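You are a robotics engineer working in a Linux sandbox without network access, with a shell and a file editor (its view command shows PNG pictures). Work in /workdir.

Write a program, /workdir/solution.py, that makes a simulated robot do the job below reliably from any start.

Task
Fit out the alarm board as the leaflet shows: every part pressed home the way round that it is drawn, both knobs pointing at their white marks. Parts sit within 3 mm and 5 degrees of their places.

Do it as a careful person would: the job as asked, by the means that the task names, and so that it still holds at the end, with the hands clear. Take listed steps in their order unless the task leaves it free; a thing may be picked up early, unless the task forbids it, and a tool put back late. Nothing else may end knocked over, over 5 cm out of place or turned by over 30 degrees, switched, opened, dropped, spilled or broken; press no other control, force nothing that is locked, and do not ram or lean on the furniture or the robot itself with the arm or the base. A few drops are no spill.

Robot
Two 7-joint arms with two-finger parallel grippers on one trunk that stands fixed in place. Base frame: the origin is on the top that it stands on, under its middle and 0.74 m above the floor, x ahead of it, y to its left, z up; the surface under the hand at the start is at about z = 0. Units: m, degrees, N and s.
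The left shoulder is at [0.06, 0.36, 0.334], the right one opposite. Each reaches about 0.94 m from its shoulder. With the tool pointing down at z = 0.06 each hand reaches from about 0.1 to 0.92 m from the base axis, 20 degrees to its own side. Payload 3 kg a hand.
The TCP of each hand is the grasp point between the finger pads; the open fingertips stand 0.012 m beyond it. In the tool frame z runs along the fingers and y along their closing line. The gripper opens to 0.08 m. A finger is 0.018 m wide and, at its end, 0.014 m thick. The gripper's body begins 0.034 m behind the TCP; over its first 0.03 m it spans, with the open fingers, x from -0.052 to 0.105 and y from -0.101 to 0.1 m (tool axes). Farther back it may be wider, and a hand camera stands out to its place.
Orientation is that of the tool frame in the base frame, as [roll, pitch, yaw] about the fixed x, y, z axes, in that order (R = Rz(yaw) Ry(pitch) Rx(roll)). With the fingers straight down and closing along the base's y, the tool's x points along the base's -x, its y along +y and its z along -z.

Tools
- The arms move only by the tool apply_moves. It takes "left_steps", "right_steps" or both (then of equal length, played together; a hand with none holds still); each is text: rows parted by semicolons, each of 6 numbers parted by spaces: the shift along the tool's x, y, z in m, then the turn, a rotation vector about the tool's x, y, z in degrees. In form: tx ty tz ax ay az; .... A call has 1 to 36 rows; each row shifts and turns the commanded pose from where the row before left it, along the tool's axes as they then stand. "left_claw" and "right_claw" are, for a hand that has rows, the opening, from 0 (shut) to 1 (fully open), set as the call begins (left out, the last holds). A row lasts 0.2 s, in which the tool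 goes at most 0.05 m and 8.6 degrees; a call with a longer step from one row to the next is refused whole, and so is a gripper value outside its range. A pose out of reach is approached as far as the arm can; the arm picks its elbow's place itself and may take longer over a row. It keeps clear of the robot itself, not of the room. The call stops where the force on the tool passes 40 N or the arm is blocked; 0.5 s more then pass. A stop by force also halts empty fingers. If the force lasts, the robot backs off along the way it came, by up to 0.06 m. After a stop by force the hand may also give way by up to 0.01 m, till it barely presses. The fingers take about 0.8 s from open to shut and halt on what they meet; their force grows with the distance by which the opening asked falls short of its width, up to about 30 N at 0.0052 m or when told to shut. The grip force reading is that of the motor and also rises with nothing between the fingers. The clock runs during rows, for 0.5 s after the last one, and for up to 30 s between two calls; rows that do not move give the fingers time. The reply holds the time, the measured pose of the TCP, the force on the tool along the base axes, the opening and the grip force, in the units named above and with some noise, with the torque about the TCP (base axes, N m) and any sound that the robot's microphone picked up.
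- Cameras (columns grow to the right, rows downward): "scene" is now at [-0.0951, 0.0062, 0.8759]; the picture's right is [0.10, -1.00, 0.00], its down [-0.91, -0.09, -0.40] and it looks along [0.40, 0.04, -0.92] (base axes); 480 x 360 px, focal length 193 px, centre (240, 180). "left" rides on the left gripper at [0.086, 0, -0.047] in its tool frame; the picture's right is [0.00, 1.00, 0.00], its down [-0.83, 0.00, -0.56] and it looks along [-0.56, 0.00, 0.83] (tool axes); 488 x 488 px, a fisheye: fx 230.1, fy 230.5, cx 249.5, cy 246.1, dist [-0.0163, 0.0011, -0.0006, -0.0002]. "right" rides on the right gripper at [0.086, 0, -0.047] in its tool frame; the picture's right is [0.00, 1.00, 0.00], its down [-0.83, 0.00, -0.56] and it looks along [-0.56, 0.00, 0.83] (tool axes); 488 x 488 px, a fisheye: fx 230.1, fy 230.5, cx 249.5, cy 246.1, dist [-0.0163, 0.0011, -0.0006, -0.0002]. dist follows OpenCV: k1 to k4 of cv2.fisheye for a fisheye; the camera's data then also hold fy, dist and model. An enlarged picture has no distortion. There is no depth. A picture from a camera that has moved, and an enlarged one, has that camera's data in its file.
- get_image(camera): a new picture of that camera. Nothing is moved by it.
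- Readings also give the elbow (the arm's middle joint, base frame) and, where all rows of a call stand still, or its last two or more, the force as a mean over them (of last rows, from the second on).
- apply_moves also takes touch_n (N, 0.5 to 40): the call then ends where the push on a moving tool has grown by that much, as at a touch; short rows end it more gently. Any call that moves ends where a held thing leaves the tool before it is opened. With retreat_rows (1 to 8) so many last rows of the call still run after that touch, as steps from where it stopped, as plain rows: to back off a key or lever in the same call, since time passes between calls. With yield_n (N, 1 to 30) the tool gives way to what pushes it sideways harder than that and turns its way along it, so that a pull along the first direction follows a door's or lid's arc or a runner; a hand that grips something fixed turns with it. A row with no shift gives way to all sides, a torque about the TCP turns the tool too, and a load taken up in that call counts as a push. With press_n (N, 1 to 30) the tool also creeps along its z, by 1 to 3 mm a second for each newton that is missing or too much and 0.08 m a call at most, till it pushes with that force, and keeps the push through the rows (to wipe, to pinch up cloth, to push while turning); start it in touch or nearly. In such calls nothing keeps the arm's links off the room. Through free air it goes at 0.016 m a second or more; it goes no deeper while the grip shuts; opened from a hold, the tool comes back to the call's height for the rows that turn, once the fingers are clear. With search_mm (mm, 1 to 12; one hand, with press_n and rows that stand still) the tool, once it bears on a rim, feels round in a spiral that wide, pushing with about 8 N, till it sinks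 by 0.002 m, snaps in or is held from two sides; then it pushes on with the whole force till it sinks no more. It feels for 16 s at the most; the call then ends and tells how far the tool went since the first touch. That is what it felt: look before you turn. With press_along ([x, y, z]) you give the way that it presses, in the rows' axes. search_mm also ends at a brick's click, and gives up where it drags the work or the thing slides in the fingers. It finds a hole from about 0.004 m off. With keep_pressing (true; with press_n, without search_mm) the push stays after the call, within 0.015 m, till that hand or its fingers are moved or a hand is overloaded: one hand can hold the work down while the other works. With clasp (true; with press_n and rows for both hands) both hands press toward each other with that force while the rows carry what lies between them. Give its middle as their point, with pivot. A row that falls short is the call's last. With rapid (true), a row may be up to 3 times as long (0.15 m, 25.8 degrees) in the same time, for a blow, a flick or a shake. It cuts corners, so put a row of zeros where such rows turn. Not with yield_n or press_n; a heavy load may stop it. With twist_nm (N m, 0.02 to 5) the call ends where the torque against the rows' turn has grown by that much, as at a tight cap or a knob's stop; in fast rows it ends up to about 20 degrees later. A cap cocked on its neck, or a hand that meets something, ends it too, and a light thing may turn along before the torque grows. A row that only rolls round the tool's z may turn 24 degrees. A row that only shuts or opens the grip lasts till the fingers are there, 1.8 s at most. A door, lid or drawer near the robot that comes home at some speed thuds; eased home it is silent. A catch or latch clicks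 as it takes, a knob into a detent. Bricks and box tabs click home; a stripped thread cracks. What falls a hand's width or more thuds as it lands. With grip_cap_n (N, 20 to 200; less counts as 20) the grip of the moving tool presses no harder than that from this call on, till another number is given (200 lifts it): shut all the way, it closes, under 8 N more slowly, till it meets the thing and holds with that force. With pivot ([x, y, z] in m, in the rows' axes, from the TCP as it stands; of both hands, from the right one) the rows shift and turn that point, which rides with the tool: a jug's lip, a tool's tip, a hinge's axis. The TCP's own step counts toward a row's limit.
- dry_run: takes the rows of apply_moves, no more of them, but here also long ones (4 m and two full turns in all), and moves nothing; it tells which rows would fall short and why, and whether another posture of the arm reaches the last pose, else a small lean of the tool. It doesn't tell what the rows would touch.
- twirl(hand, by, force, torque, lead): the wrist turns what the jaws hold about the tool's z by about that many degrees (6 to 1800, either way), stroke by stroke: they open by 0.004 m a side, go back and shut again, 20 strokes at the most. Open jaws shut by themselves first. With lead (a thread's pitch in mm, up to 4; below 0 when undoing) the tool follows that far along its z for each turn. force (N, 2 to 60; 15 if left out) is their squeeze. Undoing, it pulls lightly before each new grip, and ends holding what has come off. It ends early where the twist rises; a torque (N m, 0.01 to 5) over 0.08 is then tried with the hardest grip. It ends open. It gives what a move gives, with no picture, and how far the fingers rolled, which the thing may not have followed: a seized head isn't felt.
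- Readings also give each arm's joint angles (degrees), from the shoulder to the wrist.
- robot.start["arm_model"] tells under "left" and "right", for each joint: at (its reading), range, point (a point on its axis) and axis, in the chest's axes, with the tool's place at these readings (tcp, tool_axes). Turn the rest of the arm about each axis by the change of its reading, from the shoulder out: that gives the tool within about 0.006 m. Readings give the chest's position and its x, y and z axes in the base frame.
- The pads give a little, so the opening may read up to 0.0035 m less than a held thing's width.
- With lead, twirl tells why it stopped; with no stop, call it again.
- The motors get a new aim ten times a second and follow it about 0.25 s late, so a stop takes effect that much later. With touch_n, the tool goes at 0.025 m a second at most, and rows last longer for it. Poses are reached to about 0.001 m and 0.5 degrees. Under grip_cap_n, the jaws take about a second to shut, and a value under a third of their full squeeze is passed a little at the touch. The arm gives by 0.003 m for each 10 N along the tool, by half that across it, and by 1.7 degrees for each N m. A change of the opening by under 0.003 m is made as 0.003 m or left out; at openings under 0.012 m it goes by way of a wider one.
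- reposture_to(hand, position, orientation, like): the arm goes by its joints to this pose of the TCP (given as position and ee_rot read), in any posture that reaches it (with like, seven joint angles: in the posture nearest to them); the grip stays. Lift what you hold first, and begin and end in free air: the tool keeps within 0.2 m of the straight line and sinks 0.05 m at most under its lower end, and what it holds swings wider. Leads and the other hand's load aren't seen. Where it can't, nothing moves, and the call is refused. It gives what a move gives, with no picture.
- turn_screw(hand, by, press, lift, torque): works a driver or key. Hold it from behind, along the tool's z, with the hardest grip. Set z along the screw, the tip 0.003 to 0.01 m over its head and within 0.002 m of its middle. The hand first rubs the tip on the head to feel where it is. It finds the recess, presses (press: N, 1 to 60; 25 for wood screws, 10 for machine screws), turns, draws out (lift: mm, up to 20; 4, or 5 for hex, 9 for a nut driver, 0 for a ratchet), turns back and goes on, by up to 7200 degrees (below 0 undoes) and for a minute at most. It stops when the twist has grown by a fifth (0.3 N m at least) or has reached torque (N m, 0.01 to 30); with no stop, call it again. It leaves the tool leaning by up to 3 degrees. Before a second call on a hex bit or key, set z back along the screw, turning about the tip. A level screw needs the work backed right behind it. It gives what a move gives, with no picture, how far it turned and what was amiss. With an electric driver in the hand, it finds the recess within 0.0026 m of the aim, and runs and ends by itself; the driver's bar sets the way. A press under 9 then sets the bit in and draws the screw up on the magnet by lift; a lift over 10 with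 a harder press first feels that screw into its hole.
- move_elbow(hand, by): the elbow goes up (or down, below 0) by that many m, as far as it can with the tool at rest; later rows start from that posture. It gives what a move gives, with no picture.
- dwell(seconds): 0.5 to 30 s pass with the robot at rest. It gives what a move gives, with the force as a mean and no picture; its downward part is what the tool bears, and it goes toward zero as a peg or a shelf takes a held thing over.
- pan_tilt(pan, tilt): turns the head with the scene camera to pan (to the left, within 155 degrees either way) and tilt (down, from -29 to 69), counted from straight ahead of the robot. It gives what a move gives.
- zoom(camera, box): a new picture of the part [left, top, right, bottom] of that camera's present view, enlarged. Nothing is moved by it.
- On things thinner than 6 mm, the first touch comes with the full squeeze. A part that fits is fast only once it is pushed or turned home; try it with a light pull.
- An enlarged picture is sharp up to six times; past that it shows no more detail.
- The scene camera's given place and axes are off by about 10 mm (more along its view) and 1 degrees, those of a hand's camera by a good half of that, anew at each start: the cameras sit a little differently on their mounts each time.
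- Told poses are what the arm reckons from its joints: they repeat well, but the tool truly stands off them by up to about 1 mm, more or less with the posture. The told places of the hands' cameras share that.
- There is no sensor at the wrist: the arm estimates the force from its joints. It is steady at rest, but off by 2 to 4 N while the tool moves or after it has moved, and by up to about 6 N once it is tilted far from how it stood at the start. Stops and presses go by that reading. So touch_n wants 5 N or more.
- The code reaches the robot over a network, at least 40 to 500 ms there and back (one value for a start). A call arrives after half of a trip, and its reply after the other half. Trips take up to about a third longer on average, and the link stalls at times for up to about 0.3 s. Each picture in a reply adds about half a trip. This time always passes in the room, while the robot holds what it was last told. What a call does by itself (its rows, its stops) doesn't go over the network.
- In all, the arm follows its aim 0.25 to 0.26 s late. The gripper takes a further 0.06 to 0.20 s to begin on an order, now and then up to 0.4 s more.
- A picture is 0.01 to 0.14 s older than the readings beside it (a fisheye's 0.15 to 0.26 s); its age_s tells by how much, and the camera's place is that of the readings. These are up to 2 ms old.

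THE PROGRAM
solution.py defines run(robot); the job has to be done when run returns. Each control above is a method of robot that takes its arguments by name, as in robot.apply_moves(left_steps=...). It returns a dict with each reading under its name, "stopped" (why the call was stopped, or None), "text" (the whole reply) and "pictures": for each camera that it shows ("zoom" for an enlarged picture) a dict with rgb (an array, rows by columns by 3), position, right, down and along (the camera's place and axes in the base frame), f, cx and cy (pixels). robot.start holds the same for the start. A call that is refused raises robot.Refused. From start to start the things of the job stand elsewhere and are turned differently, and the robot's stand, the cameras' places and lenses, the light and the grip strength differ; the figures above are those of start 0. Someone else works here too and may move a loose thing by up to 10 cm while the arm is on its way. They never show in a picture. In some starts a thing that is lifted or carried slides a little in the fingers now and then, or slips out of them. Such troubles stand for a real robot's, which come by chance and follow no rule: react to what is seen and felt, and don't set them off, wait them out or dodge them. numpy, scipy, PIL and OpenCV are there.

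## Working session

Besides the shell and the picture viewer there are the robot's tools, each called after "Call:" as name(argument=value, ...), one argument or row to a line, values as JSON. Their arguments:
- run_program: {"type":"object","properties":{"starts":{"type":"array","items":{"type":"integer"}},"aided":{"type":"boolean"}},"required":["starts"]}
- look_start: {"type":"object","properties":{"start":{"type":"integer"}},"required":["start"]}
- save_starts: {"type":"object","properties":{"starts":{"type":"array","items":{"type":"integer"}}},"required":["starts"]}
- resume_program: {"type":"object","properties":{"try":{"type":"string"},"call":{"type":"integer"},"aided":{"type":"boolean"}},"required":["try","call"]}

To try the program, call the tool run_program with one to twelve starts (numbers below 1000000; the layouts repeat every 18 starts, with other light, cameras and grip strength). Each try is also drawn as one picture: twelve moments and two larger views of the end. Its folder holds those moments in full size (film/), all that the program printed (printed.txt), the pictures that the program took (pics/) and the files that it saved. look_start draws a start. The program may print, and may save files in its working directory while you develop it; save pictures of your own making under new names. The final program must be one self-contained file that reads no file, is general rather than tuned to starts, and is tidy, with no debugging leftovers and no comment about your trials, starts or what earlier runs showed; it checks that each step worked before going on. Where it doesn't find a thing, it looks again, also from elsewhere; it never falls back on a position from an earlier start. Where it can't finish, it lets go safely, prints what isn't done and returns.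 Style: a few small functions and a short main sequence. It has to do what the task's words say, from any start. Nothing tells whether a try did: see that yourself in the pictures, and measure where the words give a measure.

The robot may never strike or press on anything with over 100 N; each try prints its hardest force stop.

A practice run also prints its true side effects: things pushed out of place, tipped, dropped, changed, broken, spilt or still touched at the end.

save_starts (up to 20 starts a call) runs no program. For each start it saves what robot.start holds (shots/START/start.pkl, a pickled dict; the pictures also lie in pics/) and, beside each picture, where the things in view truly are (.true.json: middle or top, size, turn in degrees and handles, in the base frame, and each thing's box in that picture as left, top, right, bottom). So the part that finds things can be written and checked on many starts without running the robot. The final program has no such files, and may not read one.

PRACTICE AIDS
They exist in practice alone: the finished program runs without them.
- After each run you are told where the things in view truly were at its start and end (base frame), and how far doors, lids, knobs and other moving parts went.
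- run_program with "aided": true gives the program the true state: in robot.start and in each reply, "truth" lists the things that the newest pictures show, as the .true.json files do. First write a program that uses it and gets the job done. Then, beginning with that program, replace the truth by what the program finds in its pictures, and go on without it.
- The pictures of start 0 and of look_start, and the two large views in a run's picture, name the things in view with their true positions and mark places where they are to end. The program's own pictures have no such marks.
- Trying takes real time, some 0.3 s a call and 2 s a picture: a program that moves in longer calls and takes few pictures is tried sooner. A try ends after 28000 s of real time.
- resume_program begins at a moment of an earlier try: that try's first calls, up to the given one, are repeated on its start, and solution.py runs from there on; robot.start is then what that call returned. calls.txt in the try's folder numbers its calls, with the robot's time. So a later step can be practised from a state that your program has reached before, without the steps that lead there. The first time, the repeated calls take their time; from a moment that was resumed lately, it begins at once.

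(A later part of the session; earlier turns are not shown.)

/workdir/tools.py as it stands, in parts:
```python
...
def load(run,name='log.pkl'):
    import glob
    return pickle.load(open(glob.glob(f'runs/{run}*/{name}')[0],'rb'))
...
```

```bash
cd /workdir && ls -la . src tmp | head -100 && cat src/geo.py src/shape.py
```

```text
.:
total 92
drwxr-xr-x  8 agent agent  4096 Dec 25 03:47 .
drwxr-xr-x 22 root  root   4096 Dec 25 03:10 ..
-rw-r--r--  1 agent agent  2882 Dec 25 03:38 ba.py
-rw-r--r--  1 agent agent  2817 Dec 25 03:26 base.py
-rw-r--r--  1 agent agent   264 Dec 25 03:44 cat.py
-rw-r--r--  1 agent agent  2188 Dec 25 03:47 exp1.py
-rw-r--r--  1 agent agent  2250 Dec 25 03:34 kin.py
-rw-r--r--  1 agent agent   897 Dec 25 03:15 mont.py
drwxr-xr-x  2 agent agent  4096 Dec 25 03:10 pics
drwxr-xr-x 19 agent agent  4096 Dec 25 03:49 runs
drwxr-xr-x 20 agent agent  4096 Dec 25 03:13 shots
-rw-r--r--  1 agent agent 10023 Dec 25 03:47 solution.py
drwxr-xr-x  2 agent agent  4096 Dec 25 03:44 src
drwxr-xr-x  3 agent agent  4096 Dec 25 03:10 start0
-rw-r--r--  1 agent agent   751 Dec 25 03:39 t1.py
-rw-r--r--  1 agent agent  2119 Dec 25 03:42 t2.py
-rw-r--r--  1 agent agent   540 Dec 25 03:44 t3.py
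drwxr-xr-x  2 agent agent  4096 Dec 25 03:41 tmp
-rw-r--r--  1 agent agent  4384 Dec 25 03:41 tools.py

src:
total 28
drwxr-xr-x 2 agent agent 4096 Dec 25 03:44 .
drwxr-xr-x 8 agent agent 4096 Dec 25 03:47 ..
-rw-r--r-- 1 agent agent 4884 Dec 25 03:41 fit.py
-rw-r--r-- 1 agent agent 1104 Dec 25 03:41 geo.py
-rw-r--r-- 1 agent agent 3926 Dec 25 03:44 kinem.py
-rw-r--r-- 1 agent agent 2905 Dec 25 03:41 shape.py

tmp:
total 19136
drwxr-xr-x 2 agent agent    4096 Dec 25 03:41 .
drwxr-xr-x 8 agent agent    4096 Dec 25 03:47 ..
-rw-r--r-- 1 agent agent 3335387 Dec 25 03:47 a.png
-rw-r--r-- 1 agent agent 2119958 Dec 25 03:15 b.png
-rw-r--r-- 1 agent agent    7367 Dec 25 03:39 ba.pkl
-rw-r--r-- 1 agent agent    1891 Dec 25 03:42 board.pkl
-rw-r--r-- 1 agent agent 1861401 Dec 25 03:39 boardrect.png
-rw-r--r-- 1 agent agent 1930469 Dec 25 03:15 c.png
-rw-r--r-- 1 agent agent 3517491 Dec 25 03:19 p0.png
-rw-r--r-- 1 agent agent 3037909 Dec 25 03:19 p1.png
-rw-r--r-- 1 agent agent 2831835 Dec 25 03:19 p2.png
-rw-r--r-- 1 agent agent  921602 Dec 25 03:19 p3.png
import itertools

import cv2
import numpy as np
from scipy.spatial import ConvexHull
from scipy.spatial.transform import Rotation

MM = 0.001
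UP = np.array([0.0, 0.0, 1.0])


# ---------------------------------------------------------------- frames

def shift(x=0.0, y=0.0, z=0.0):
    T = np.eye(4)
    T[:3, 3] = x, y, z
    return T


def frame(rotation, position=(0, 0, 0)):
    T = shift(*position)
    T[:3, :3] = rotation
    return T


def twist(v):
    """The frame that is shifted by v[:3] and turned by the rotation vector v[3:6]."""
    return frame(cv2.Rodrigues(np.array(v[3:6], float))[0], v[:3])


def turn(axis, degrees):
    return twist(np.r_[0, 0, 0, np.radians(degrees) * np.eye(3)["xyz".index(axis)]])


def inverse(T):
    return frame(T[:3, :3].T, -T[:3, :3].T @ T[:3, 3])


def apply(T, points):
    return np.asarray(points) @ T[:3, :3].T + T[:3, 3]


def rotvec(T):
    return Rotation.from_matrix(T[:3, :3]).as_rotvec()


def angle(T):
    return np.degrees(np.linalg.norm(rotvec(T)))


def unit(v):
    return v / np.maximum(np.linalg.norm(v, axis=-1, keepdims=True), 1e-12)
from geo import *
# ---------------------------------------------------------------- shapes

def box(colour, length, width, low, high, x=0.0, y=0.0, bevel=0.0):
    """A box with bevelled edges, in mm."""
    half = np.array([length, width, high - low]) / 2
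    corners = [np.array(signs) * (half - bevel * (1 - np.eye(3)[k]))
               for signs in itertools.product((-1, 1), repeat=3) for k in range(3 if bevel else 1)]
    return colour, (np.array(corners) + [x, y, (low + high) / 2]) * MM


def lathe(colour, profile, x=0.0, y=0.0, sides=24):
    """A round body from (radius, height) pairs, in mm."""
    around = np.arange(sides) * 2 * np.pi / sides
    return colour, np.array([[x + r * np.cos(a), y + r * np.sin(a), z] for r, z in profile for a in around]) * MM


class Shape:
    """A rigid thing made of coloured convex solids."""

    def __init__(self, solids, step=0.8 * MM):
        self.solids = solids
        self.colours = np.array([COLOUR_NAMES.index(colour) for colour, _ in solids])
        self.corners = np.concatenate([points for _, points in solids])
        self.centre = (self.corners.min(0) + self.corners.max(0)) / 2
        self.radius = np.linalg.norm(self.corners - self.centre, axis=1).max()
        self.planes, self.bounds, edges = [], [], []
        for _, points in solids:
            hull = ConvexHull(points)
            self.planes.append(np.unique(hull.equations.round(7), axis=0))
            self.bounds.append((points.mean(0), np.linalg.norm(points - points.mean(0), axis=1).max()))
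            for i, k in itertools.product(range(hull.nsimplex), range(3)):
                normals = hull.equations[[i, hull.neighbors[i, k]], :3]
                if i < hull.neighbors[i, k] and normals[0] @ normals[1] < 0.9999:
                    a, b = points[np.delete(hull.simplices[i], k)]
                    count = max(1, int(np.linalg.norm(b - a) / step))
                    edges += [[a + (b - a) * (j + 0.5) / count, (b - a) / count, *normals] for j in range(count)]
        self.edges = np.array(edges)

    def cast(self, origin, rays):
        """How far along each ray the shape is met, and the colour there (-1 for a miss)."""
        depth, colour = np.full(len(rays), np.inf), np.full(len(rays), -1)
        directions = unit(rays)
        for planes, (middle, radius), own in zip(self.planes, self.bounds, self.colours):
            offset = middle - origin
            near = np.flatnonzero(offset @ offset - (directions @ offset) ** 2 < radius ** 2)
            slope = rays[near] @ planes[:, :3].T + 1e-12
            reach = -(planes[:, :3] @ origin + planes[:, 3]) / slope
            enter = np.where(slope < 0, reach, 0).max(1, initial=0)
            hit = (enter < np.where(slope > 0, reach, np.inf).min(1, initial=np.inf)) & (enter < depth[near])
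            depth[near[hit]], colour[near[hit]] = enter[hit], own
        return depth, colour
```

```bash
cd /workdir && cat src/fit.py src/kinem.py tools.py base.py cat.py mont.py
```

```text
from shape import *
# ---------------------------------------------------------------- fitting shapes to pictures

def cast(things, rays):
    """Depth and colour along rays from a camera, for (shape, pose in the camera) pairs."""
    hits = [shape.cast(inverse(T)[:3, 3], rays @ T[:3, :3]) for shape, T in things]
    depth, colour = np.array([hit[0] for hit in hits]), np.array([hit[1] for hit in hits])
    first = depth.argmin(0), np.arange(len(rays))
    return depth[first], colour[first]


def outline(shape, T, view, others):
    """The points of a shape that show as borders between colours, with normals and the colours on each side."""
    points = apply(T, shape.edges[:, 0])
    normals = shape.edges[:, 2:] @ T[:3, :3].T
    facing = (np.einsum("nkj,nj->nk", normals, points) < 0).sum(1)
    sharp = (normals[:, 0] * normals[:, 1]).sum(1) < 0.8
    keep = np.flatnonzero(((facing == 1) | ((facing == 2) & sharp)) & view.shows(points, 6))
    pixels = view.project(points[keep])
    along = view.project(points[keep] + shape.edges[keep, 1] @ T[:3, :3].T) - pixels
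    across = unit(along)[:, ::-1] * [1, -1]
    things = [(shape, T)] + others
    depth, colour = cast(things, view.rays(np.r_[pixels - 1.5 * across, pixels + 1.5 * across, pixels]))
    colour = colour.reshape(3, -1)[:2].T
    seen = (depth.reshape(3, -1)[2] > points[keep, 2] - 0.25 * MM) & (colour[:, 0] != colour[:, 1])
    weight = np.minimum(np.linalg.norm(along, axis=1) / 5, 1)
    return keep[seen], pixels[seen], across[seen], colour[seen], weight[seen]


def find_edges(view, pixels, across, colours, reach):
    """Along each normal, the offsets of the likeliest edges in the picture and how good they are."""
    steps = np.arange(-reach - 3, reach + 4)
    spots = pixels[:, None] + steps[None, :, None] * across[:, None]
    profile = sum(view.sample(spots + k * across[:, None, ::-1] * [1, -1]) for k in (-2, 0, 2)) / 3
    slope = np.linalg.norm(profile[:, 4:-2] - profile[:, 2:-4], axis=2)
    contrast = np.linalg.norm(profile[:, 5:-1] - profile[:, 1:-5], axis=2) / (profile[:, 3:-3].max(2) + 25)
    quality = contrast ** 2 / (contrast ** 2 + 0.2 ** 2)
    for side, values in zip(colours.T, (profile[:, :-6], profile[:, 6:])):
        quality *= 0.1 + 0.9 * view.resembles(values, side[:, None])
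    before, here, after = slope[:, :-2], slope[:, 1:-1], slope[:, 2:]
    quality = quality[:, 1:-1] * ((here > before) & (here >= after))
    offset = steps[4:-4] + 0.5 * (after - before) / np.maximum(2 * here - before - after, 1e-6)
    best = np.argsort(-quality, axis=1)[:, :4]
    return np.take_along_axis(offset, best, 1).clip(-reach, reach), np.take_along_axis(quality, best, 1)


def fit(scene, views, spread, blurs=(10, 4, 1.5, 1.0), start=None):
    """Finds the numbers x for which the shapes of scene(x, view) lie on the edges in the pictures.

    scene gives two lists of (shape, pose in the camera): those to fit and those that may hide them.
    spread is how far each number is expected to be from 0. Returns x and the share of outline found.
    """
    spread = np.asarray(spread, float)
    x = np.zeros(len(spread)) if start is None else np.array(start, float)
    for blur in blurs:
        tracks = []
        for view in views:
            fitted, hiding = scene(x, view)
            for k, (shape, T) in enumerate(fitted):
                index, pixels, across, colours, weight = outline(shape, T, view, fitted[:k] + fitted[k + 1:] + hiding)
                if len(index):
                    found = find_edges(view, pixels, across, colours, int(2.5 * blur) + 3)
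                    tracks.append((view, k, shape.edges[index, 0], pixels, across, weight, *found))
        if not tracks:
            return x, 0.0
        weight, offsets, quality = (np.concatenate([track[k] for track in tracks]) for k in (5, 6, 7))

        def moved(x):
            fitted = {view: scene(x, view)[0] for view in views}
            return np.concatenate([((view.project(apply(fitted[view][k][1], points)) - pixels) * across).sum(1)
                                   for view, k, points, pixels, across, *_ in tracks])

        base, first = moved(x), x.copy()
        slopes = np.array([(moved(x + step) - base) / 1e-5 for step in 1e-5 * np.eye(len(x))]).T
        for width in np.geomspace(blur, max(0.5 * blur, 0.9), 8):
            miss = offsets - (base + slopes @ (x - first))[:, None]
            match = quality * np.exp(-0.5 * (miss / width) ** 2)
            share = match / (match.sum(1, keepdims=True) + 0.08) * weight[:, None] / (3 * width) ** 2
            stiffness = (slopes.T * share.sum(1)) @ slopes + np.diag(spread ** -2)
            x = x + np.linalg.solve(stiffness, slopes.T @ (share * miss).sum(1) - x / spread ** 2)
    near = (quality * np.exp(-0.5 * (miss / 1.5) ** 2)).max(1)
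    return x, float(np.average(near / (near + 0.1), weights=weight) * 1.1)
from geo import *
# ---------------------------------------------------------------- arm kinematics

class Kinematics:
    """Forward and inverse kinematics of one arm, for many postures at once."""

    def __init__(self, start, side):
        model, chest = start["arm_model"][side], np.array(start["chest position"])
        self.rest, self.limits = np.radians(model["at"]), np.radians(model["range"]).T
        self.points, self.axes = np.array(model["point"]) + chest, unit(np.array(model["axis"]))
        self.tool = frame(np.array(model["tool_axes"]).T, model["tcp"] + chest)
        self.shoulder = self.points[0]

    def forward(self, q):
        """Tool poses, and the points and axes of the joints, for rows of joint angles."""
        T, points, axes = np.tile(np.eye(4), (len(q), 1, 1)), [], []
        for point, axis, change in zip(self.points, self.axes, (q - self.rest).T):
            points.append(T[:, :3, :3] @ point + T[:, :3, 3])
            axes.append(T[:, :3, :3] @ axis)
            step = np.tile(np.eye(4), (len(q), 1, 1))
            step[:, :3, :3] = Rotation.from_rotvec(change[:, None] * axis).as_matrix()
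            step[:, :3, 3] = point - step[:, :3, :3] @ point
            T = T @ step
        return T @ self.tool, np.stack(points, 1), np.stack(axes, 1)

    def strain(self, q):
        """How awkward postures are (near a joint limit, or with the elbow swung out), and the slope of that."""
        low, high = (np.maximum(0, 1 - gap / np.radians([20, 20, 20, 12, 20, 20, 25]))
                     for gap in (q - self.limits[0], self.limits[1] - q))
        swing = np.array([0, 0, 0.25, 0, 0.03, 0, 0])
        return (low ** 2 + high ** 2 + swing * q ** 2).sum(1), 5 * (high - low) + 2 * swing * q

    def descend(self, poses, q):
        """From the postures q to the least awkward ones nearby that reach the poses, with their strain."""
        for relax in np.r_[np.full(35, 0.15), np.zeros(6)]:
            T, points, axes = self.forward(q)
            miss = np.c_[poses[:, :3, 3] - T[:, :3, 3],
                         0.3 * Rotation.from_matrix(poses[:, :3, :3] @ T[:, :3, :3].transpose(0, 2, 1)).as_rotvec()]
            Jt = np.concatenate([np.cross(axes, T[:, None, :3, 3] - points), 0.3 * axes], 2)
            J = Jt.transpose(0, 2, 1)
            free = -relax * self.strain(q)[1][..., None]
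            step = (free + Jt @ np.linalg.solve(J @ Jt + 1e-4 * np.eye(6), miss[..., None] - J @ free))[..., 0]
            q = q + step * np.minimum(1, 0.4 / np.abs(step).max(1, keepdims=True).clip(1e-9))
        inside = ((q > self.limits[0] + 0.05) & (q < self.limits[1] - 0.05)).all(1)
        return q, np.where(inside & (np.linalg.norm(miss, axis=1) < 0.5 * MM), self.strain(q)[0], np.inf)

    def solve(self, *stages):
        """For each chain of poses (stages[0][i], stages[1][i], ...): the best posture to begin in, and its strain."""
        first = np.array(stages[0])
        bearing = np.arctan2(*(first[:, :3, 3] - self.shoulder)[:, 1::-1].T) * self.axes[0, 2]
        seeds = np.radians([[0, 15, 0, 140, wrist, 15, 0] for wrist in (0, 70, -70, 130, -130)])
        q = np.repeat(seeds[None], len(first), 0)
        q[..., 0] = bearing[:, None]
        q, poses = q.reshape(-1, 7), np.repeat(first, len(seeds), 0)
        T, _, axes = self.forward(q)
        roll = np.arctan2((np.cross(T[:, :3, 1], poses[:, :3, 1]) * axes[:, 6]).sum(1), (T[:, :3, 1] * poses[:, :3, 1]).sum(1))
        middle = self.limits[:, 6].mean()
        q[:, 6] = (roll - middle + np.pi) % (2 * np.pi) + middle - np.pi
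        begin, strain = self.descend(poses, q)
        q = begin
        for stage in stages[1:]:
            q, later = self.descend(np.repeat(np.array(stage), len(seeds), 0), q)
            strain = np.maximum(strain, later)
        best = strain.reshape(len(first), -1).argmin(1) + len(seeds) * np.arange(len(first))
        return begin[best], strain[best]
import sys; sys.path.insert(0,'src')
import pickle, shape as S, fit as F
from fit import *
from mont import mont
np.set_printoptions(precision=2,suppress=True,linewidth=200)
S.COLOUR_NAMES=COLOUR_NAMES=['black','white','steel','navy','blue','pcb','green','lime','yellow','red','orange','rust','gold','grey']
class View:
    def __init__(s,p):
        s.p=p; s.rgb=p['rgb']; s.f=p['f']; s.c=np.array([p['cx'],p['cy']])-0.5
        s.told=frame(np.array([p['right'],p['down'],p['along']]).T,p['position'])
        u,_,vt=np.linalg.svd(s.told[:3,:3]); s.told[:3,:3]=u@vt
        s.im=cv2.GaussianBlur(p['rgb'].astype(np.float32),(0,0),0.8); s.cam=p['cam']
        if 'tool' in p: s.tool=frame(p['tool'][1],p['tool'][0])
    def project(s,P): return P[...,:2]/np.maximum(P[...,2:],1e-3)*s.f+s.c
    def rays(s,u): return np.c_[(u-s.c)/s.f,np.ones(len(u))]
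    def shows(s,P,m=0):
        u=s.project(P); return (u>m).all(-1)&(u<np.array(s.rgb.shape[1::-1])-1-m).all(-1)
    def sample(s,u):
        u=u.astype(np.float32); return cv2.remap(s.im,u[...,0],u[...,1],cv2.INTER_LINEAR,borderMode=cv2.BORDER_REPLICATE)
    def resembles(s,v,side): return np.ones(v.shape[:2])
def overlay(view,fitted,hiding=[],scale=1,rot=2):
    im=cv2.resize(np.ascontiguousarray(view.rgb[...,::-1]),None,fx=scale,fy=scale,interpolation=cv2.INTER_CUBIC)
    im=(255*(im/255.)**0.75).astype(np.uint8)
    for k,(sh,T) in enumerate(fitted):
        _,px,*_=outline(sh,T,view,fitted[:k]+fitted[k+1:]+hiding)
        for u in px: cv2.circle(im,tuple((((u+0.5)*scale-0.5)*16).round().astype(int)),14,(255,0,255),-1,cv2.LINE_AA,4)
    return np.ascontiguousarray(np.rot90(im,rot))
def load(run,name='log.pkl'):
    import glob
    return pickle.load(open(glob.glob(f'runs/{run}*/{name}')[0],'rb'))
def dimfit(spec,dims,free,views,place,spread,blurs=(10,6,4,2,1.5,1,1),step=0.8*MM,dimsd=1.0,hide=lambda v,x:[],x0=None):
    """joint fit of pose numbers and model dimensions; place(x,view)->T"""
    dims=dict(dims); spread=np.r_[spread,[dimsd]*len(free)]; n=len(spread)-len(free); x=np.zeros(n) if x0 is None else x0.copy()
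    for blur in blurs:
        solids=spec(dims); sh=Shape(solids,step)
        # each edge sample as an affine function of its solid's vertices
        dV=[np.concatenate([p for _,p in spec({**dims,k:dims[k]+1e-3})])-sh.corners for k in free]
        E=sh.edges; own=[]
        for (c,p) in solids: own+= [len(own) and 0]*0
        starts=np.cumsum([0]+[len(p) for _,p in solids]); cnt=[len(Shape([s_],step).edges) for s_ in solids]
        IA=[];IB=[];TT=[]; o=0
        for si,m in enumerate(cnt):
            P=solids[si][1]; e=E[o:o+m]; o+=m
            d=unit(e[:,1]); rel=P[None]-e[:,None,0]; t=(rel*d[:,None]).sum(2); off=np.linalg.norm(rel-t[...,None]*d[:,None],axis=2)
            a=np.where((off<1e-8)&(t<0),t,-9).argmax(1); b=np.where((off<1e-8)&(t>0),t,9).argmin(1)
            ta=t[np.arange(m),a]; tb=t[np.arange(m),b]
            IA+=list(a+starts[si]); IB+=list(b+starts[si]); TT+=list(-ta/(tb-ta))
        IA,IB,TT=map(np.array,(IA,IB,TT))
        dE=[(d[IA]*(1-TT[:,None])+d[IB]*TT[:,None])/1e-3 for d in dV]
        Js=[];O=[];Q=[];W=[]
        for v in views:
            T=place(x,v); idx,px,ac,col,w=outline(sh,T,v,hide(v,x))
            if not len(idx): continue
            o,q=find_edges(v,px,ac,col,int(2.5*blur)+3); P=E[idx,0]
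            J=[((v.project(apply(place(x+s_,v),P))-px)*ac).sum(1)/1e-6 for s_ in 1e-6*np.eye(n)]
            J+=[((v.project(apply(T,P+d[idx]*1e-3))-px)*ac).sum(1)/1e-3 for d in dE]
            Js.append(np.array(J).T);O.append(o);Q.append(q);W.append(w)
        J,O,Q,W=map(np.concatenate,(Js,O,Q,W)); y0=np.r_[x,np.zeros(len(free))]; y=y0.copy()
        for width in np.geomspace(blur,max(0.5*blur,0.9),10):
            miss=O-(J@(y-y0))[:,None]; m=Q*np.exp(-0.5*(miss/width)**2)
            s_=m/(m.sum(1,keepdims=True)+0.08)*W[:,None]/(3*width)**2
            H=(J.T*s_.sum(1))@J+np.diag(spread**-2.); y=y+np.linalg.solve(H,J.T@(s_*miss).sum(1)-y/spread**2)
        x=y[:n]
        for k,d in zip(free,y[n:]): dims[k]+=d
    sd=np.sqrt(np.diag(np.linalg.inv(H)))
    near=(Q*np.exp(-0.5*(miss/1.5)**2)).max(1)
    print('found %.2f'%np.average(near/(near+0.1)*1.1,weights=W),'rms %.2f'%np.sqrt((s_*miss**2).sum()/s_.sum()),' '.join(f'{k}={dims[k]:.2f}({s:.2f})' for k,s in zip(free,sd[n:])))
    return x,dims,Shape(spec(dims),step)
import numpy as np, pickle, cv2
from scipy.spatial.transform import Rotation as Rot
D=np.diag([-1.,1,-1])
def Rz(a): return Rot.from_euler('z',a,degrees=True).as_matrix()
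def Ry(a): return Rot.from_euler('y',a,degrees=True).as_matrix()
def Rx(a): return Rot.from_euler('x',a,degrees=True).as_matrix()
CAMP=np.array([0.086,0,-0.047])
class Bot:
    def __init__(s,robot):
        s.robot=robot; s.r=robot.start; s.log=[]
        s.truth={}
        s.note(s.r)
    def note(s,r):
        for t in r.get('truth',[]) if isinstance(r.get('truth'),list) else r.get('truth',{}).get('things',[]):
            n=t['name']
            if n=='pointer knob' and n in s.truth and np.linalg.norm(np.subtract(s.truth[n]['centre'],t['centre']))>0.01: n+='2'
            s.truth[n]=t
    def pose(s,h):
        return np.array(s.r[h+'_position']), Rot.from_euler('xyz', s.r[h+'_ee_rot'], degrees=True).as_matrix()
    def rows(s,p0,R0,p1,R1,ds=0.045,da=8.0):
        rv=Rot.from_matrix(R0.T@R1).as_rotvec()
        n=int(max(1,np.ceil(np.linalg.norm(p1-p0)/ds),np.ceil(np.degrees(np.linalg.norm(rv))/da)))
        out=[]
        for i in range(n):
            R=R0@Rot.from_rotvec(rv*i/n).as_matrix()
            out.append(list(R.T@(p1-p0)/n)+list(np.degrees(rv)/n))
        return out
    def send(s,h,rows,**k):
        k={(h+'_claw' if a=='claw' else a):b for a,b in k.items()}
        s.r=s.robot.apply_moves(**{h+'_steps':'; '.join(' '.join('%.6f'%v for v in r) for r in rows)},**k)
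        return s.r
    def go(s,h,p,R,ds=0.045,da=8.0,still=2,**k):
        p0,R0=s.pose(h)
        r=s.send(h,s.rows(p0,R0,np.array(p,float),R,ds,da)+[[0]*6]*still,**k)
        if r['stopped']: print('STOP',r['stopped'])
        return r
    def pic(s,cam,box=None,tag=''):
        r=s.robot.zoom(camera=cam,box=[int(round(b)) for b in box]) if box is not None else s.robot.get_image(camera=cam)
        p=dict(r['pictures']['zoom' if box is not None else cam]); p['tag']=tag; p['cam']=cam; p['box']=box
        if cam!='scene': p['tool']=s.pose(cam); p['width']=s.r[cam+'_gripper_width']
        s.note(r); p['truth']=dict(s.truth)
        s.log.append(p); return p
    def pix(s,h,X):
        p,R=s.pose(h); c=R.T@(np.array(X)-p)-CAMP
        v=np.array([c[1],-0.8276*c[0]-0.5613*c[2],-0.5613*c[0]+0.8276*c[2]])
        th=np.arctan2(np.hypot(v[0],v[1]),v[2])
        return np.array([249.5,246.1])+230*th*(1-0.0163*th*th)*v[:2]/max(1e-9,np.hypot(v[0],v[1]))
    def shot(s,h,X,half=42,tag=''):
        u=np.clip(s.pix(h,X),half,488-half); return s.pic(h,[u[0]-half,u[1]-half,u[0]+half,u[1]+half],tag)
    def up(s,h):
        e0=s.r[h+'_elbow']; t=s.r['clock']; s.r=s.robot.move_elbow(hand=h,by=0.2); print(h,'elbow',e0,s.r[h+'_elbow'],s.r[h+'_joint angles'],round(s.r['clock']-t,1))
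    def save(s): pickle.dump(s.log,open('log.pkl','wb'))
import sys,re
out=[]
for f in sys.argv[1:]:
    s=open(f).read()
    s=re.sub(r'^from (geo|shape|fit|kinem|models|view|search|world|arm|job|look|plan) import \*\n','',s,flags=re.M)
    out.append(s.strip('\n')+'\n')
open('solution.py','w').write('\n\n'.join(out))
import sys, cv2, numpy as np
def mont(ims, cols, scale=1.0, labels=None):
    ims=[cv2.resize(i,None,fx=scale,fy=scale,interpolation=cv2.INTER_CUBIC if scale>1 else cv2.INTER_AREA) if scale!=1 else i for i in ims]
    h=max(i.shape[0] for i in ims); w=max(i.shape[1] for i in ims)
    rows=(len(ims)+cols-1)//cols
    out=np.zeros((rows*h,cols*w,3),np.uint8)
    for k,i in enumerate(ims):
        if i.ndim==2: i=np.dstack([i]*3)
        out[k//cols*h:k//cols*h+i.shape[0],k%cols*w:k%cols*w+i.shape[1]]=i
        if labels: cv2.putText(out,str(labels[k]),(k%cols*w+3,k//cols*h+13),0,0.45,(0,255,255),1)
    return out
if __name__=='__main__':
    out,cols,scale,rot=sys.argv[1],int(sys.argv[2]),float(sys.argv[3]),int(sys.argv[4])
    ims=[np.ascontiguousarray(np.rot90(cv2.imread(f),rot)) for f in sys.argv[5:]]
    cv2.imwrite(out,mont(ims,cols,scale,[f.split('/')[-1] for f in sys.argv[5:]]))
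```

```bash
cd /workdir && cat exp1.py t2.py && python3 -c "
import pickle,json
s=pickle.load(open('shots/0/start.pkl','rb'));print(s.keys());print(s['arm_model'])
import glob
f=glob.glob('shots/0/pics/*scene*true.json')[0]; print(open(f).read()[:3500])
"
```

```text
DOWN=turn('y',180)
def run(robot):
    b=Bot(robot)
    try: main(b,robot)
    finally:
        b.save(); pickle.dump(b.truth,open('truth.pkl','wb'))
def main(b,robot):
    K={h:Kinematics(robot.start,h) for h in ('left','right')}
    f=open('moves.txt','w')
    def rp(h,T):
        q,s=K[h].solve([T]); t=b.r['clock']
        if not np.isfinite(s[0]): print('no ik',h,T[:3,3]); return False
        try: b.r=robot.reposture_to(hand=h,position=T[:3,3].tolist(),orientation=Rotation.from_matrix(T[:3,:3]).as_euler('xyz',degrees=True).tolist(),like=np.degrees(q[0]).tolist())
        except robot.Refused as e: print('refused',h,e); return False
        print(h,np.degrees(q[0]).round(),b.r[h+'_joint angles'],((b.r[h+'_position']-T[:3,3])*1e3).round(1),round(b.r['clock']-t,1),b.r['stopped'],b.r['text'][:b.r['text'].find('clock')],file=f)
        b.send(h,[[0]*6])
        return True
    for h in K:
        p,R=b.pose(h); b.go(h,[p[0]-0.03,p[1],0.37],R)
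    park={h:shift(0.42,0.42*s,0.33)@DOWN for h,s in (('left',1),('right',-1))}
    for h in (('left','right') if b.r['left_position'][1]+b.r['right_position'][1]>0 else ('right','left')): rp(h,park[h])
    b.r=robot.pan_tilt(pan=0,tilt=62)
    b.pic('scene',[120,80,360,260],'scene'); b.pic('scene',[180,85,300,175],'scene')
    T=dict(b.truth); B=np.array(T['alarm board']['centre']); p=b.log[0]
    for dx in (0.24,0.46):
        for dy in (0.3,0,-0.3):
            v=np.array([p['right'],p['down'],p['along']])@(np.array([dx,B[1]+dy,0])-p['position']); u=v[:2]/v[2]*193+[240,180]
            b.pic('scene',[u[0]-42,u[1]-31.5,u[0]+42,u[1]+31.5],'tile')
    for h,s in (('left',1),('right',-1)):
        b.shot(h,b.pose(h)[0],110,'fingers')
        for yaw,tilt,ht in ((0,30,0.24),(0,0,0.17),(-s*90,0,0.17),(-s*170,10,0.18)):
            R=Rz(yaw)@Ry(tilt)@D; ax=R@[-0.5613,0,0.8276]
            if rp(h,frame(R,B-ax*ht/-ax[2]-R@CAMP)): b.shot(h,B,110,'board')
        y=B[1]+s*0.27
        if rp(h,shift(0.40,y,0.28)@turn('y',28)@DOWN):
            for dx in (0.26,0.44): b.shot(h,[dx,y,0],100,'survey')
        if rp(h,shift(0.42,y,0.2)@turn('z',-90*s)@DOWN):
            b.shot(h,[0.33,y,0],130,'survey')
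        rp(h,park[h])
from tools import *
V=[View(p) for p in load('007') if p['tag'].startswith('board')]
xb,_=pickle.load(open('tmp/ba.pkl','rb'))
d=dict(zp=15.,PL=202.2,PW=142.1,BL=208,BW=148,zs=21.,wall=2.5,kb=12.,kz=19.,ks=5.,kt=25.,pb=12.,pz=21.,sr=3.,st=31.,y3=-46,pad=20.,k1=-6,k2=24,k3=54,p1=-78,p2=-40,zb=12.4)
socks=dict(dis=(-52,45,49,19),mot=(24,46,25,13),smo=(75,46,29,16),con=(-68,-1,43,16),mem=(-12,-1,36,14),rel=(33,-1,20,15),sir=(75,-1,17,17),ter=(85,-46,13,20))
for k,v in socks.items():
    for a,b in zip('xylw',v): d[k+a]=float(b)
def spec(d):
    zp=d['zp']; s=[box('pcb',d['PL'],d['PW'],zp-1.6,zp)]
    for k in socks:
        x,y,l,w=(d[k+a] for a in 'xylw'); t=d['wall']
        for g in (-1,1): s+=[box('black',l,t,zp,d['zs'],x,y+g*(w-t)/2),box('black',t,w,zp,d['zs'],x+g*(l-t)/2,y)]
    for k,c in (('k1','red'),('k2','yellow'),('k3','green')):
        s+=[box(c,d['pad'],d['pad'],zp,zp+0.1,d[k],d['y3']),box('black',d['kb'],d['kb'],zp,d['kz'],d[k],d['y3']),box('white',d['ks'],d['ks'],d['kz'],d['kt'],d[k],d['y3'])]
    for k in ('p1','p2'): s+=[box('steel',d['pb'],d['pb'],zp,d['pz'],d[k],d['y3']),lathe('steel',[(d['sr'],d['pz']),(d['sr'],d['st'])],d[k],d['y3'],12)]
    return s
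B0=shift(0.2705,0.0225,0)@turn('z',15.6)
def place(x,v):
    c=x[6:12] if v.cam=='left' else x[12:18]
    c0=xb[:6] if v.cam=='left' else xb[6:12]
    M=np.diag([1+x[18+(v.cam!='left')]]*2+[1,1])
    i=V.index(v)
    return M@inverse(twist(np.r_[x[20+3*G[i]:23+3*G[i]],0,0,0])@v.told@twist(c0+c))@B0@twist(x[:6])
G=np.cumsum([v.p['tag']=='board' for v in V])-1
import sys
sp=np.r_[[3e-3,3e-3,1e-5,2e-3,2e-3,2e-2],[5e-3]*3,[1e-2]*3,[5e-3]*3,[1e-2]*3,[float(sys.argv[1])]*2,[3e-4]*(3*(G.max()+1))]
x,d,sh=dimfit(spec,d,['zp'],V,place,sp,blurs=(8,5,3),step=2*MM)
free=[k for k in d if k not in('PL','PW','BL','BW','zb')]
x,d,sh=dimfit(spec,d,free,V,place,sp,blurs=(4,3,2,1.5,1,1),step=1.5*MM,x0=x)
print(x[:6]*1e3,(x[6:12]+xb[:6])*1e3,(x[12:18]+xb[6:12])*1e3,x[18:20]*100,x[20:].reshape(-1,3)*1e3)
pickle.dump((x,d),open('tmp/board.pkl','wb'))
cv2.imwrite("tmp/a.png",overlay(V[17],[(sh,place(x,V[17]))],scale=4)[900:1600,300:1700])
dict_keys(['stopped', 'text', 'clock', 'left_position', 'left_ee_rot', 'left_contact_force', 'left_moment', 'left_gripper_width', 'left_grip_force', 'left_joint angles', 'left_elbow', 'right_position', 'right_ee_rot', 'right_contact_force', 'right_moment', 'right_gripper_width', 'right_grip_force', 'right_joint angles', 'right_elbow', 'chest position', 'chest axes', 'head pan, tilt', 'pictures', 'arm_model'])
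{'left': {'at': [6.74, -22.28, 4.67, 144.02, 2.07, 58.22, 9.96], 'range': [[-164.0, 164.0], [-99.0, 99.0], [-164.0, 164.0], [6.0, 174.0], [-164.0, 164.0], [-33.0, 179.0], [-209.0, 119.0]], 'point': [[0.06, 0.36, 0.0], [0.06, 0.36, 0.0], [-0.059, 0.3741, 0.2925], [0.0158, 0.3585, 0.3236], [0.3795, 0.2915, 0.1914], [0.3795, 0.2915, 0.1914], [0.4662, 0.2763, 0.0843]], 'axis': [[0.0, 0.0, -1.0], [0.1173, 0.9931, 0.0], [0.3764, -0.0445, -0.9254], [0.1918, 0.981, 0.0309], [-0.8371, 0.1471, 0.5269], [0.1732, 0.9849, 0.0002], [0.0003, -0.0003, 1.0]], 'slides': [False, False, False, False, False, False, False], 'tcp': [0.4662, 0.2763, -0.0157], 'tool_axes': [[-1.0, 0.0002, 0.0003], [0.0002, 1.0, 0.0003], [-0.0003, 0.0003, -1.0]]}, 'right': {'at': [14.66, 5.87, 4.83, 117.96, -0.56, 56.14, 19.79], 'range': [[-164.0, 164.0], [-99.0, 99.0], [-164.0, 164.0], [6.0, 174.0], [-164.0, 164.0], [-33.0, 179.0], [-209.0, 119.0]], 'point': [[0.06, -0.36, 0.0], [0.06, -0.36, 0.0], [0.0912, -0.3518, 0.3144], [0.1686, -0.3244, 0.306], [0.5123, -0.2016, 0.1609], [0.5123, -0.2016, 0.1609], [0.5952, -0.1718, 0.0539]], 'axis': [[0.0, 0.0, 1.0], [-0.2531, 0.9674, 0.0], [0.0989, 0.0259, 0.9948], [-0.3332, 0.9428, 0.0086], [0.7818, 0.2814, -0.5564], [-0.3383, 0.941, 0.0005], [0.0006, 0.0008, -1.0]], 'slides': [False, False, False, False, False, False, False], 'tcp': [0.5952, -0.1717, -0.0461], 'tool_axes': [[-1.0, 0.0003, -0.0006], [0.0003, 1.0, 0.0008], [0.0006, 0.0008, -1.0]]}}
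{"time_s": 0.0, "things": [{"name": "alarm board", "centre": [0.271, 0.023, 0.016], "size": [0.212, 0.152, 0.031], "yaw": 16.0, "tilt": 0, "foot_top_z": [0.0, 0.031], "box": [229, 162, 268, 208]}, {"name": "memory chip", "centre": [0.337, 0.282, 0.011], "size": [0.037, 0.014, 0.012], "yaw": 8.0, "tilt": 0, "foot_top_z": [0.005, 0.017]}, {"name": "controller module", "centre": [0.328, 0.233, 0.014], "size": [0.045, 0.019, 0.017], "yaw": -90.0, "tilt": 0, "foot_top_z": [0.006, 0.023], "box": [202, 166, 211, 171]}, {"name": "blue relay", "centre": [0.31, 0.364, 0.014], "size": [0.022, 0.017, 0.024], "yaw": 30.0, "tilt": 90, "foot_top_z": [0.005, 0.022]}, {"name": "round siren", "centre": [0.325, -0.199, 0.017], "size": [0.023, 0.023, 0.023], "yaw": -35.0, "tilt": 0, "foot_top_z": [0.005, 0.028]}, {"name": "display module", "centre": [0.398, 0.256, 0.014], "size": [0.08, 0.036, 0.017], "yaw": -90.0, "tilt": 0, "foot_top_z": [0.006, 0.023], "box": [196, 153, 213, 160]}, {"name": "motion sensor", "centre": [0.406, -0.139, 0.019], "size": [0.033, 0.025, 0.028], "yaw": 168.0, "tilt": 0, "foot_top_z": [0.005, 0.033], "box": [279, 158, 286, 165]}, {"name": "smoke sensor", "centre": [0.392, -0.21, 0.017], "size": [0.033, 0.022, 0.024], "yaw": -82.0, "tilt": 0, "foot_top_z": [0.005, 0.029]}, {"name": "green terminal block", "centre": [0.42, -0.081, 0.008], "size": [0.016, 0.022, 0.024], "yaw": 137.0, "tilt": 90, "foot_top_z": [0.0, 0.016]}, {"name": "pointer knob", "centre": [0.244, 0.283, 0.013], "size": [0.02, 0.02, 0.016], "yaw": -166.0, "tilt": 0, "foot_top_z": [0.005, 0.021]}, {"name": "pointer knob", "centre": [0.21, 0.234, 0.013], "size": [0.02, 0.02, 0.016], "yaw": 105.0, "tilt": 0, "foot_top_z": [0.005, 0.021]}, {"name": "alarm leaflet", "centre": [0.607, 0.057, 0.133], "size":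 [0.42, 0.193, 0.265], "yaw": -93.0, "tilt": 0, "foot_top_z": [0.0, 0.265], "box": [205, 75, 298, 147]}, {"name": "beige parts tray", "centre": [0.328, 0.285, 0.007], "size": [0.22, 0.28, 0.013], "yaw": -90.0, "tilt": 0, "foot_top_z": [0.0, 0.013], "box": [169, 143, 222, 198]}, {"name": "grey parts tray", "centre": [0.349, -0.229, 0.007], "size": [0.22, 0.28, 0.013], "yaw": -90.0, "tilt": 0, "foot_top_z": [0.0, 0.013], "box": [277, 148, 326, 204]}, {"name": "orange t-shirt", "centre": [0.375, 0.566, 0.007], "corners": [[0.22, 0.667, 0.022], [0.216, 0.434, 0.004], [0.533, 0.433, 0.003], [0.53, 0.674, 0.006]], "top_z": 0.027, "own_corners": [[0.237, 0.434, 0.011], [0.512, 0.433, 0.011], [0.422, 0.542, 0.005], [0.328, 0.544, 0.005]], "lies_open": 0.44, "neck": [0.375, 0.455, 0.006], "box": [115, 129, 177, 186]}]}
```

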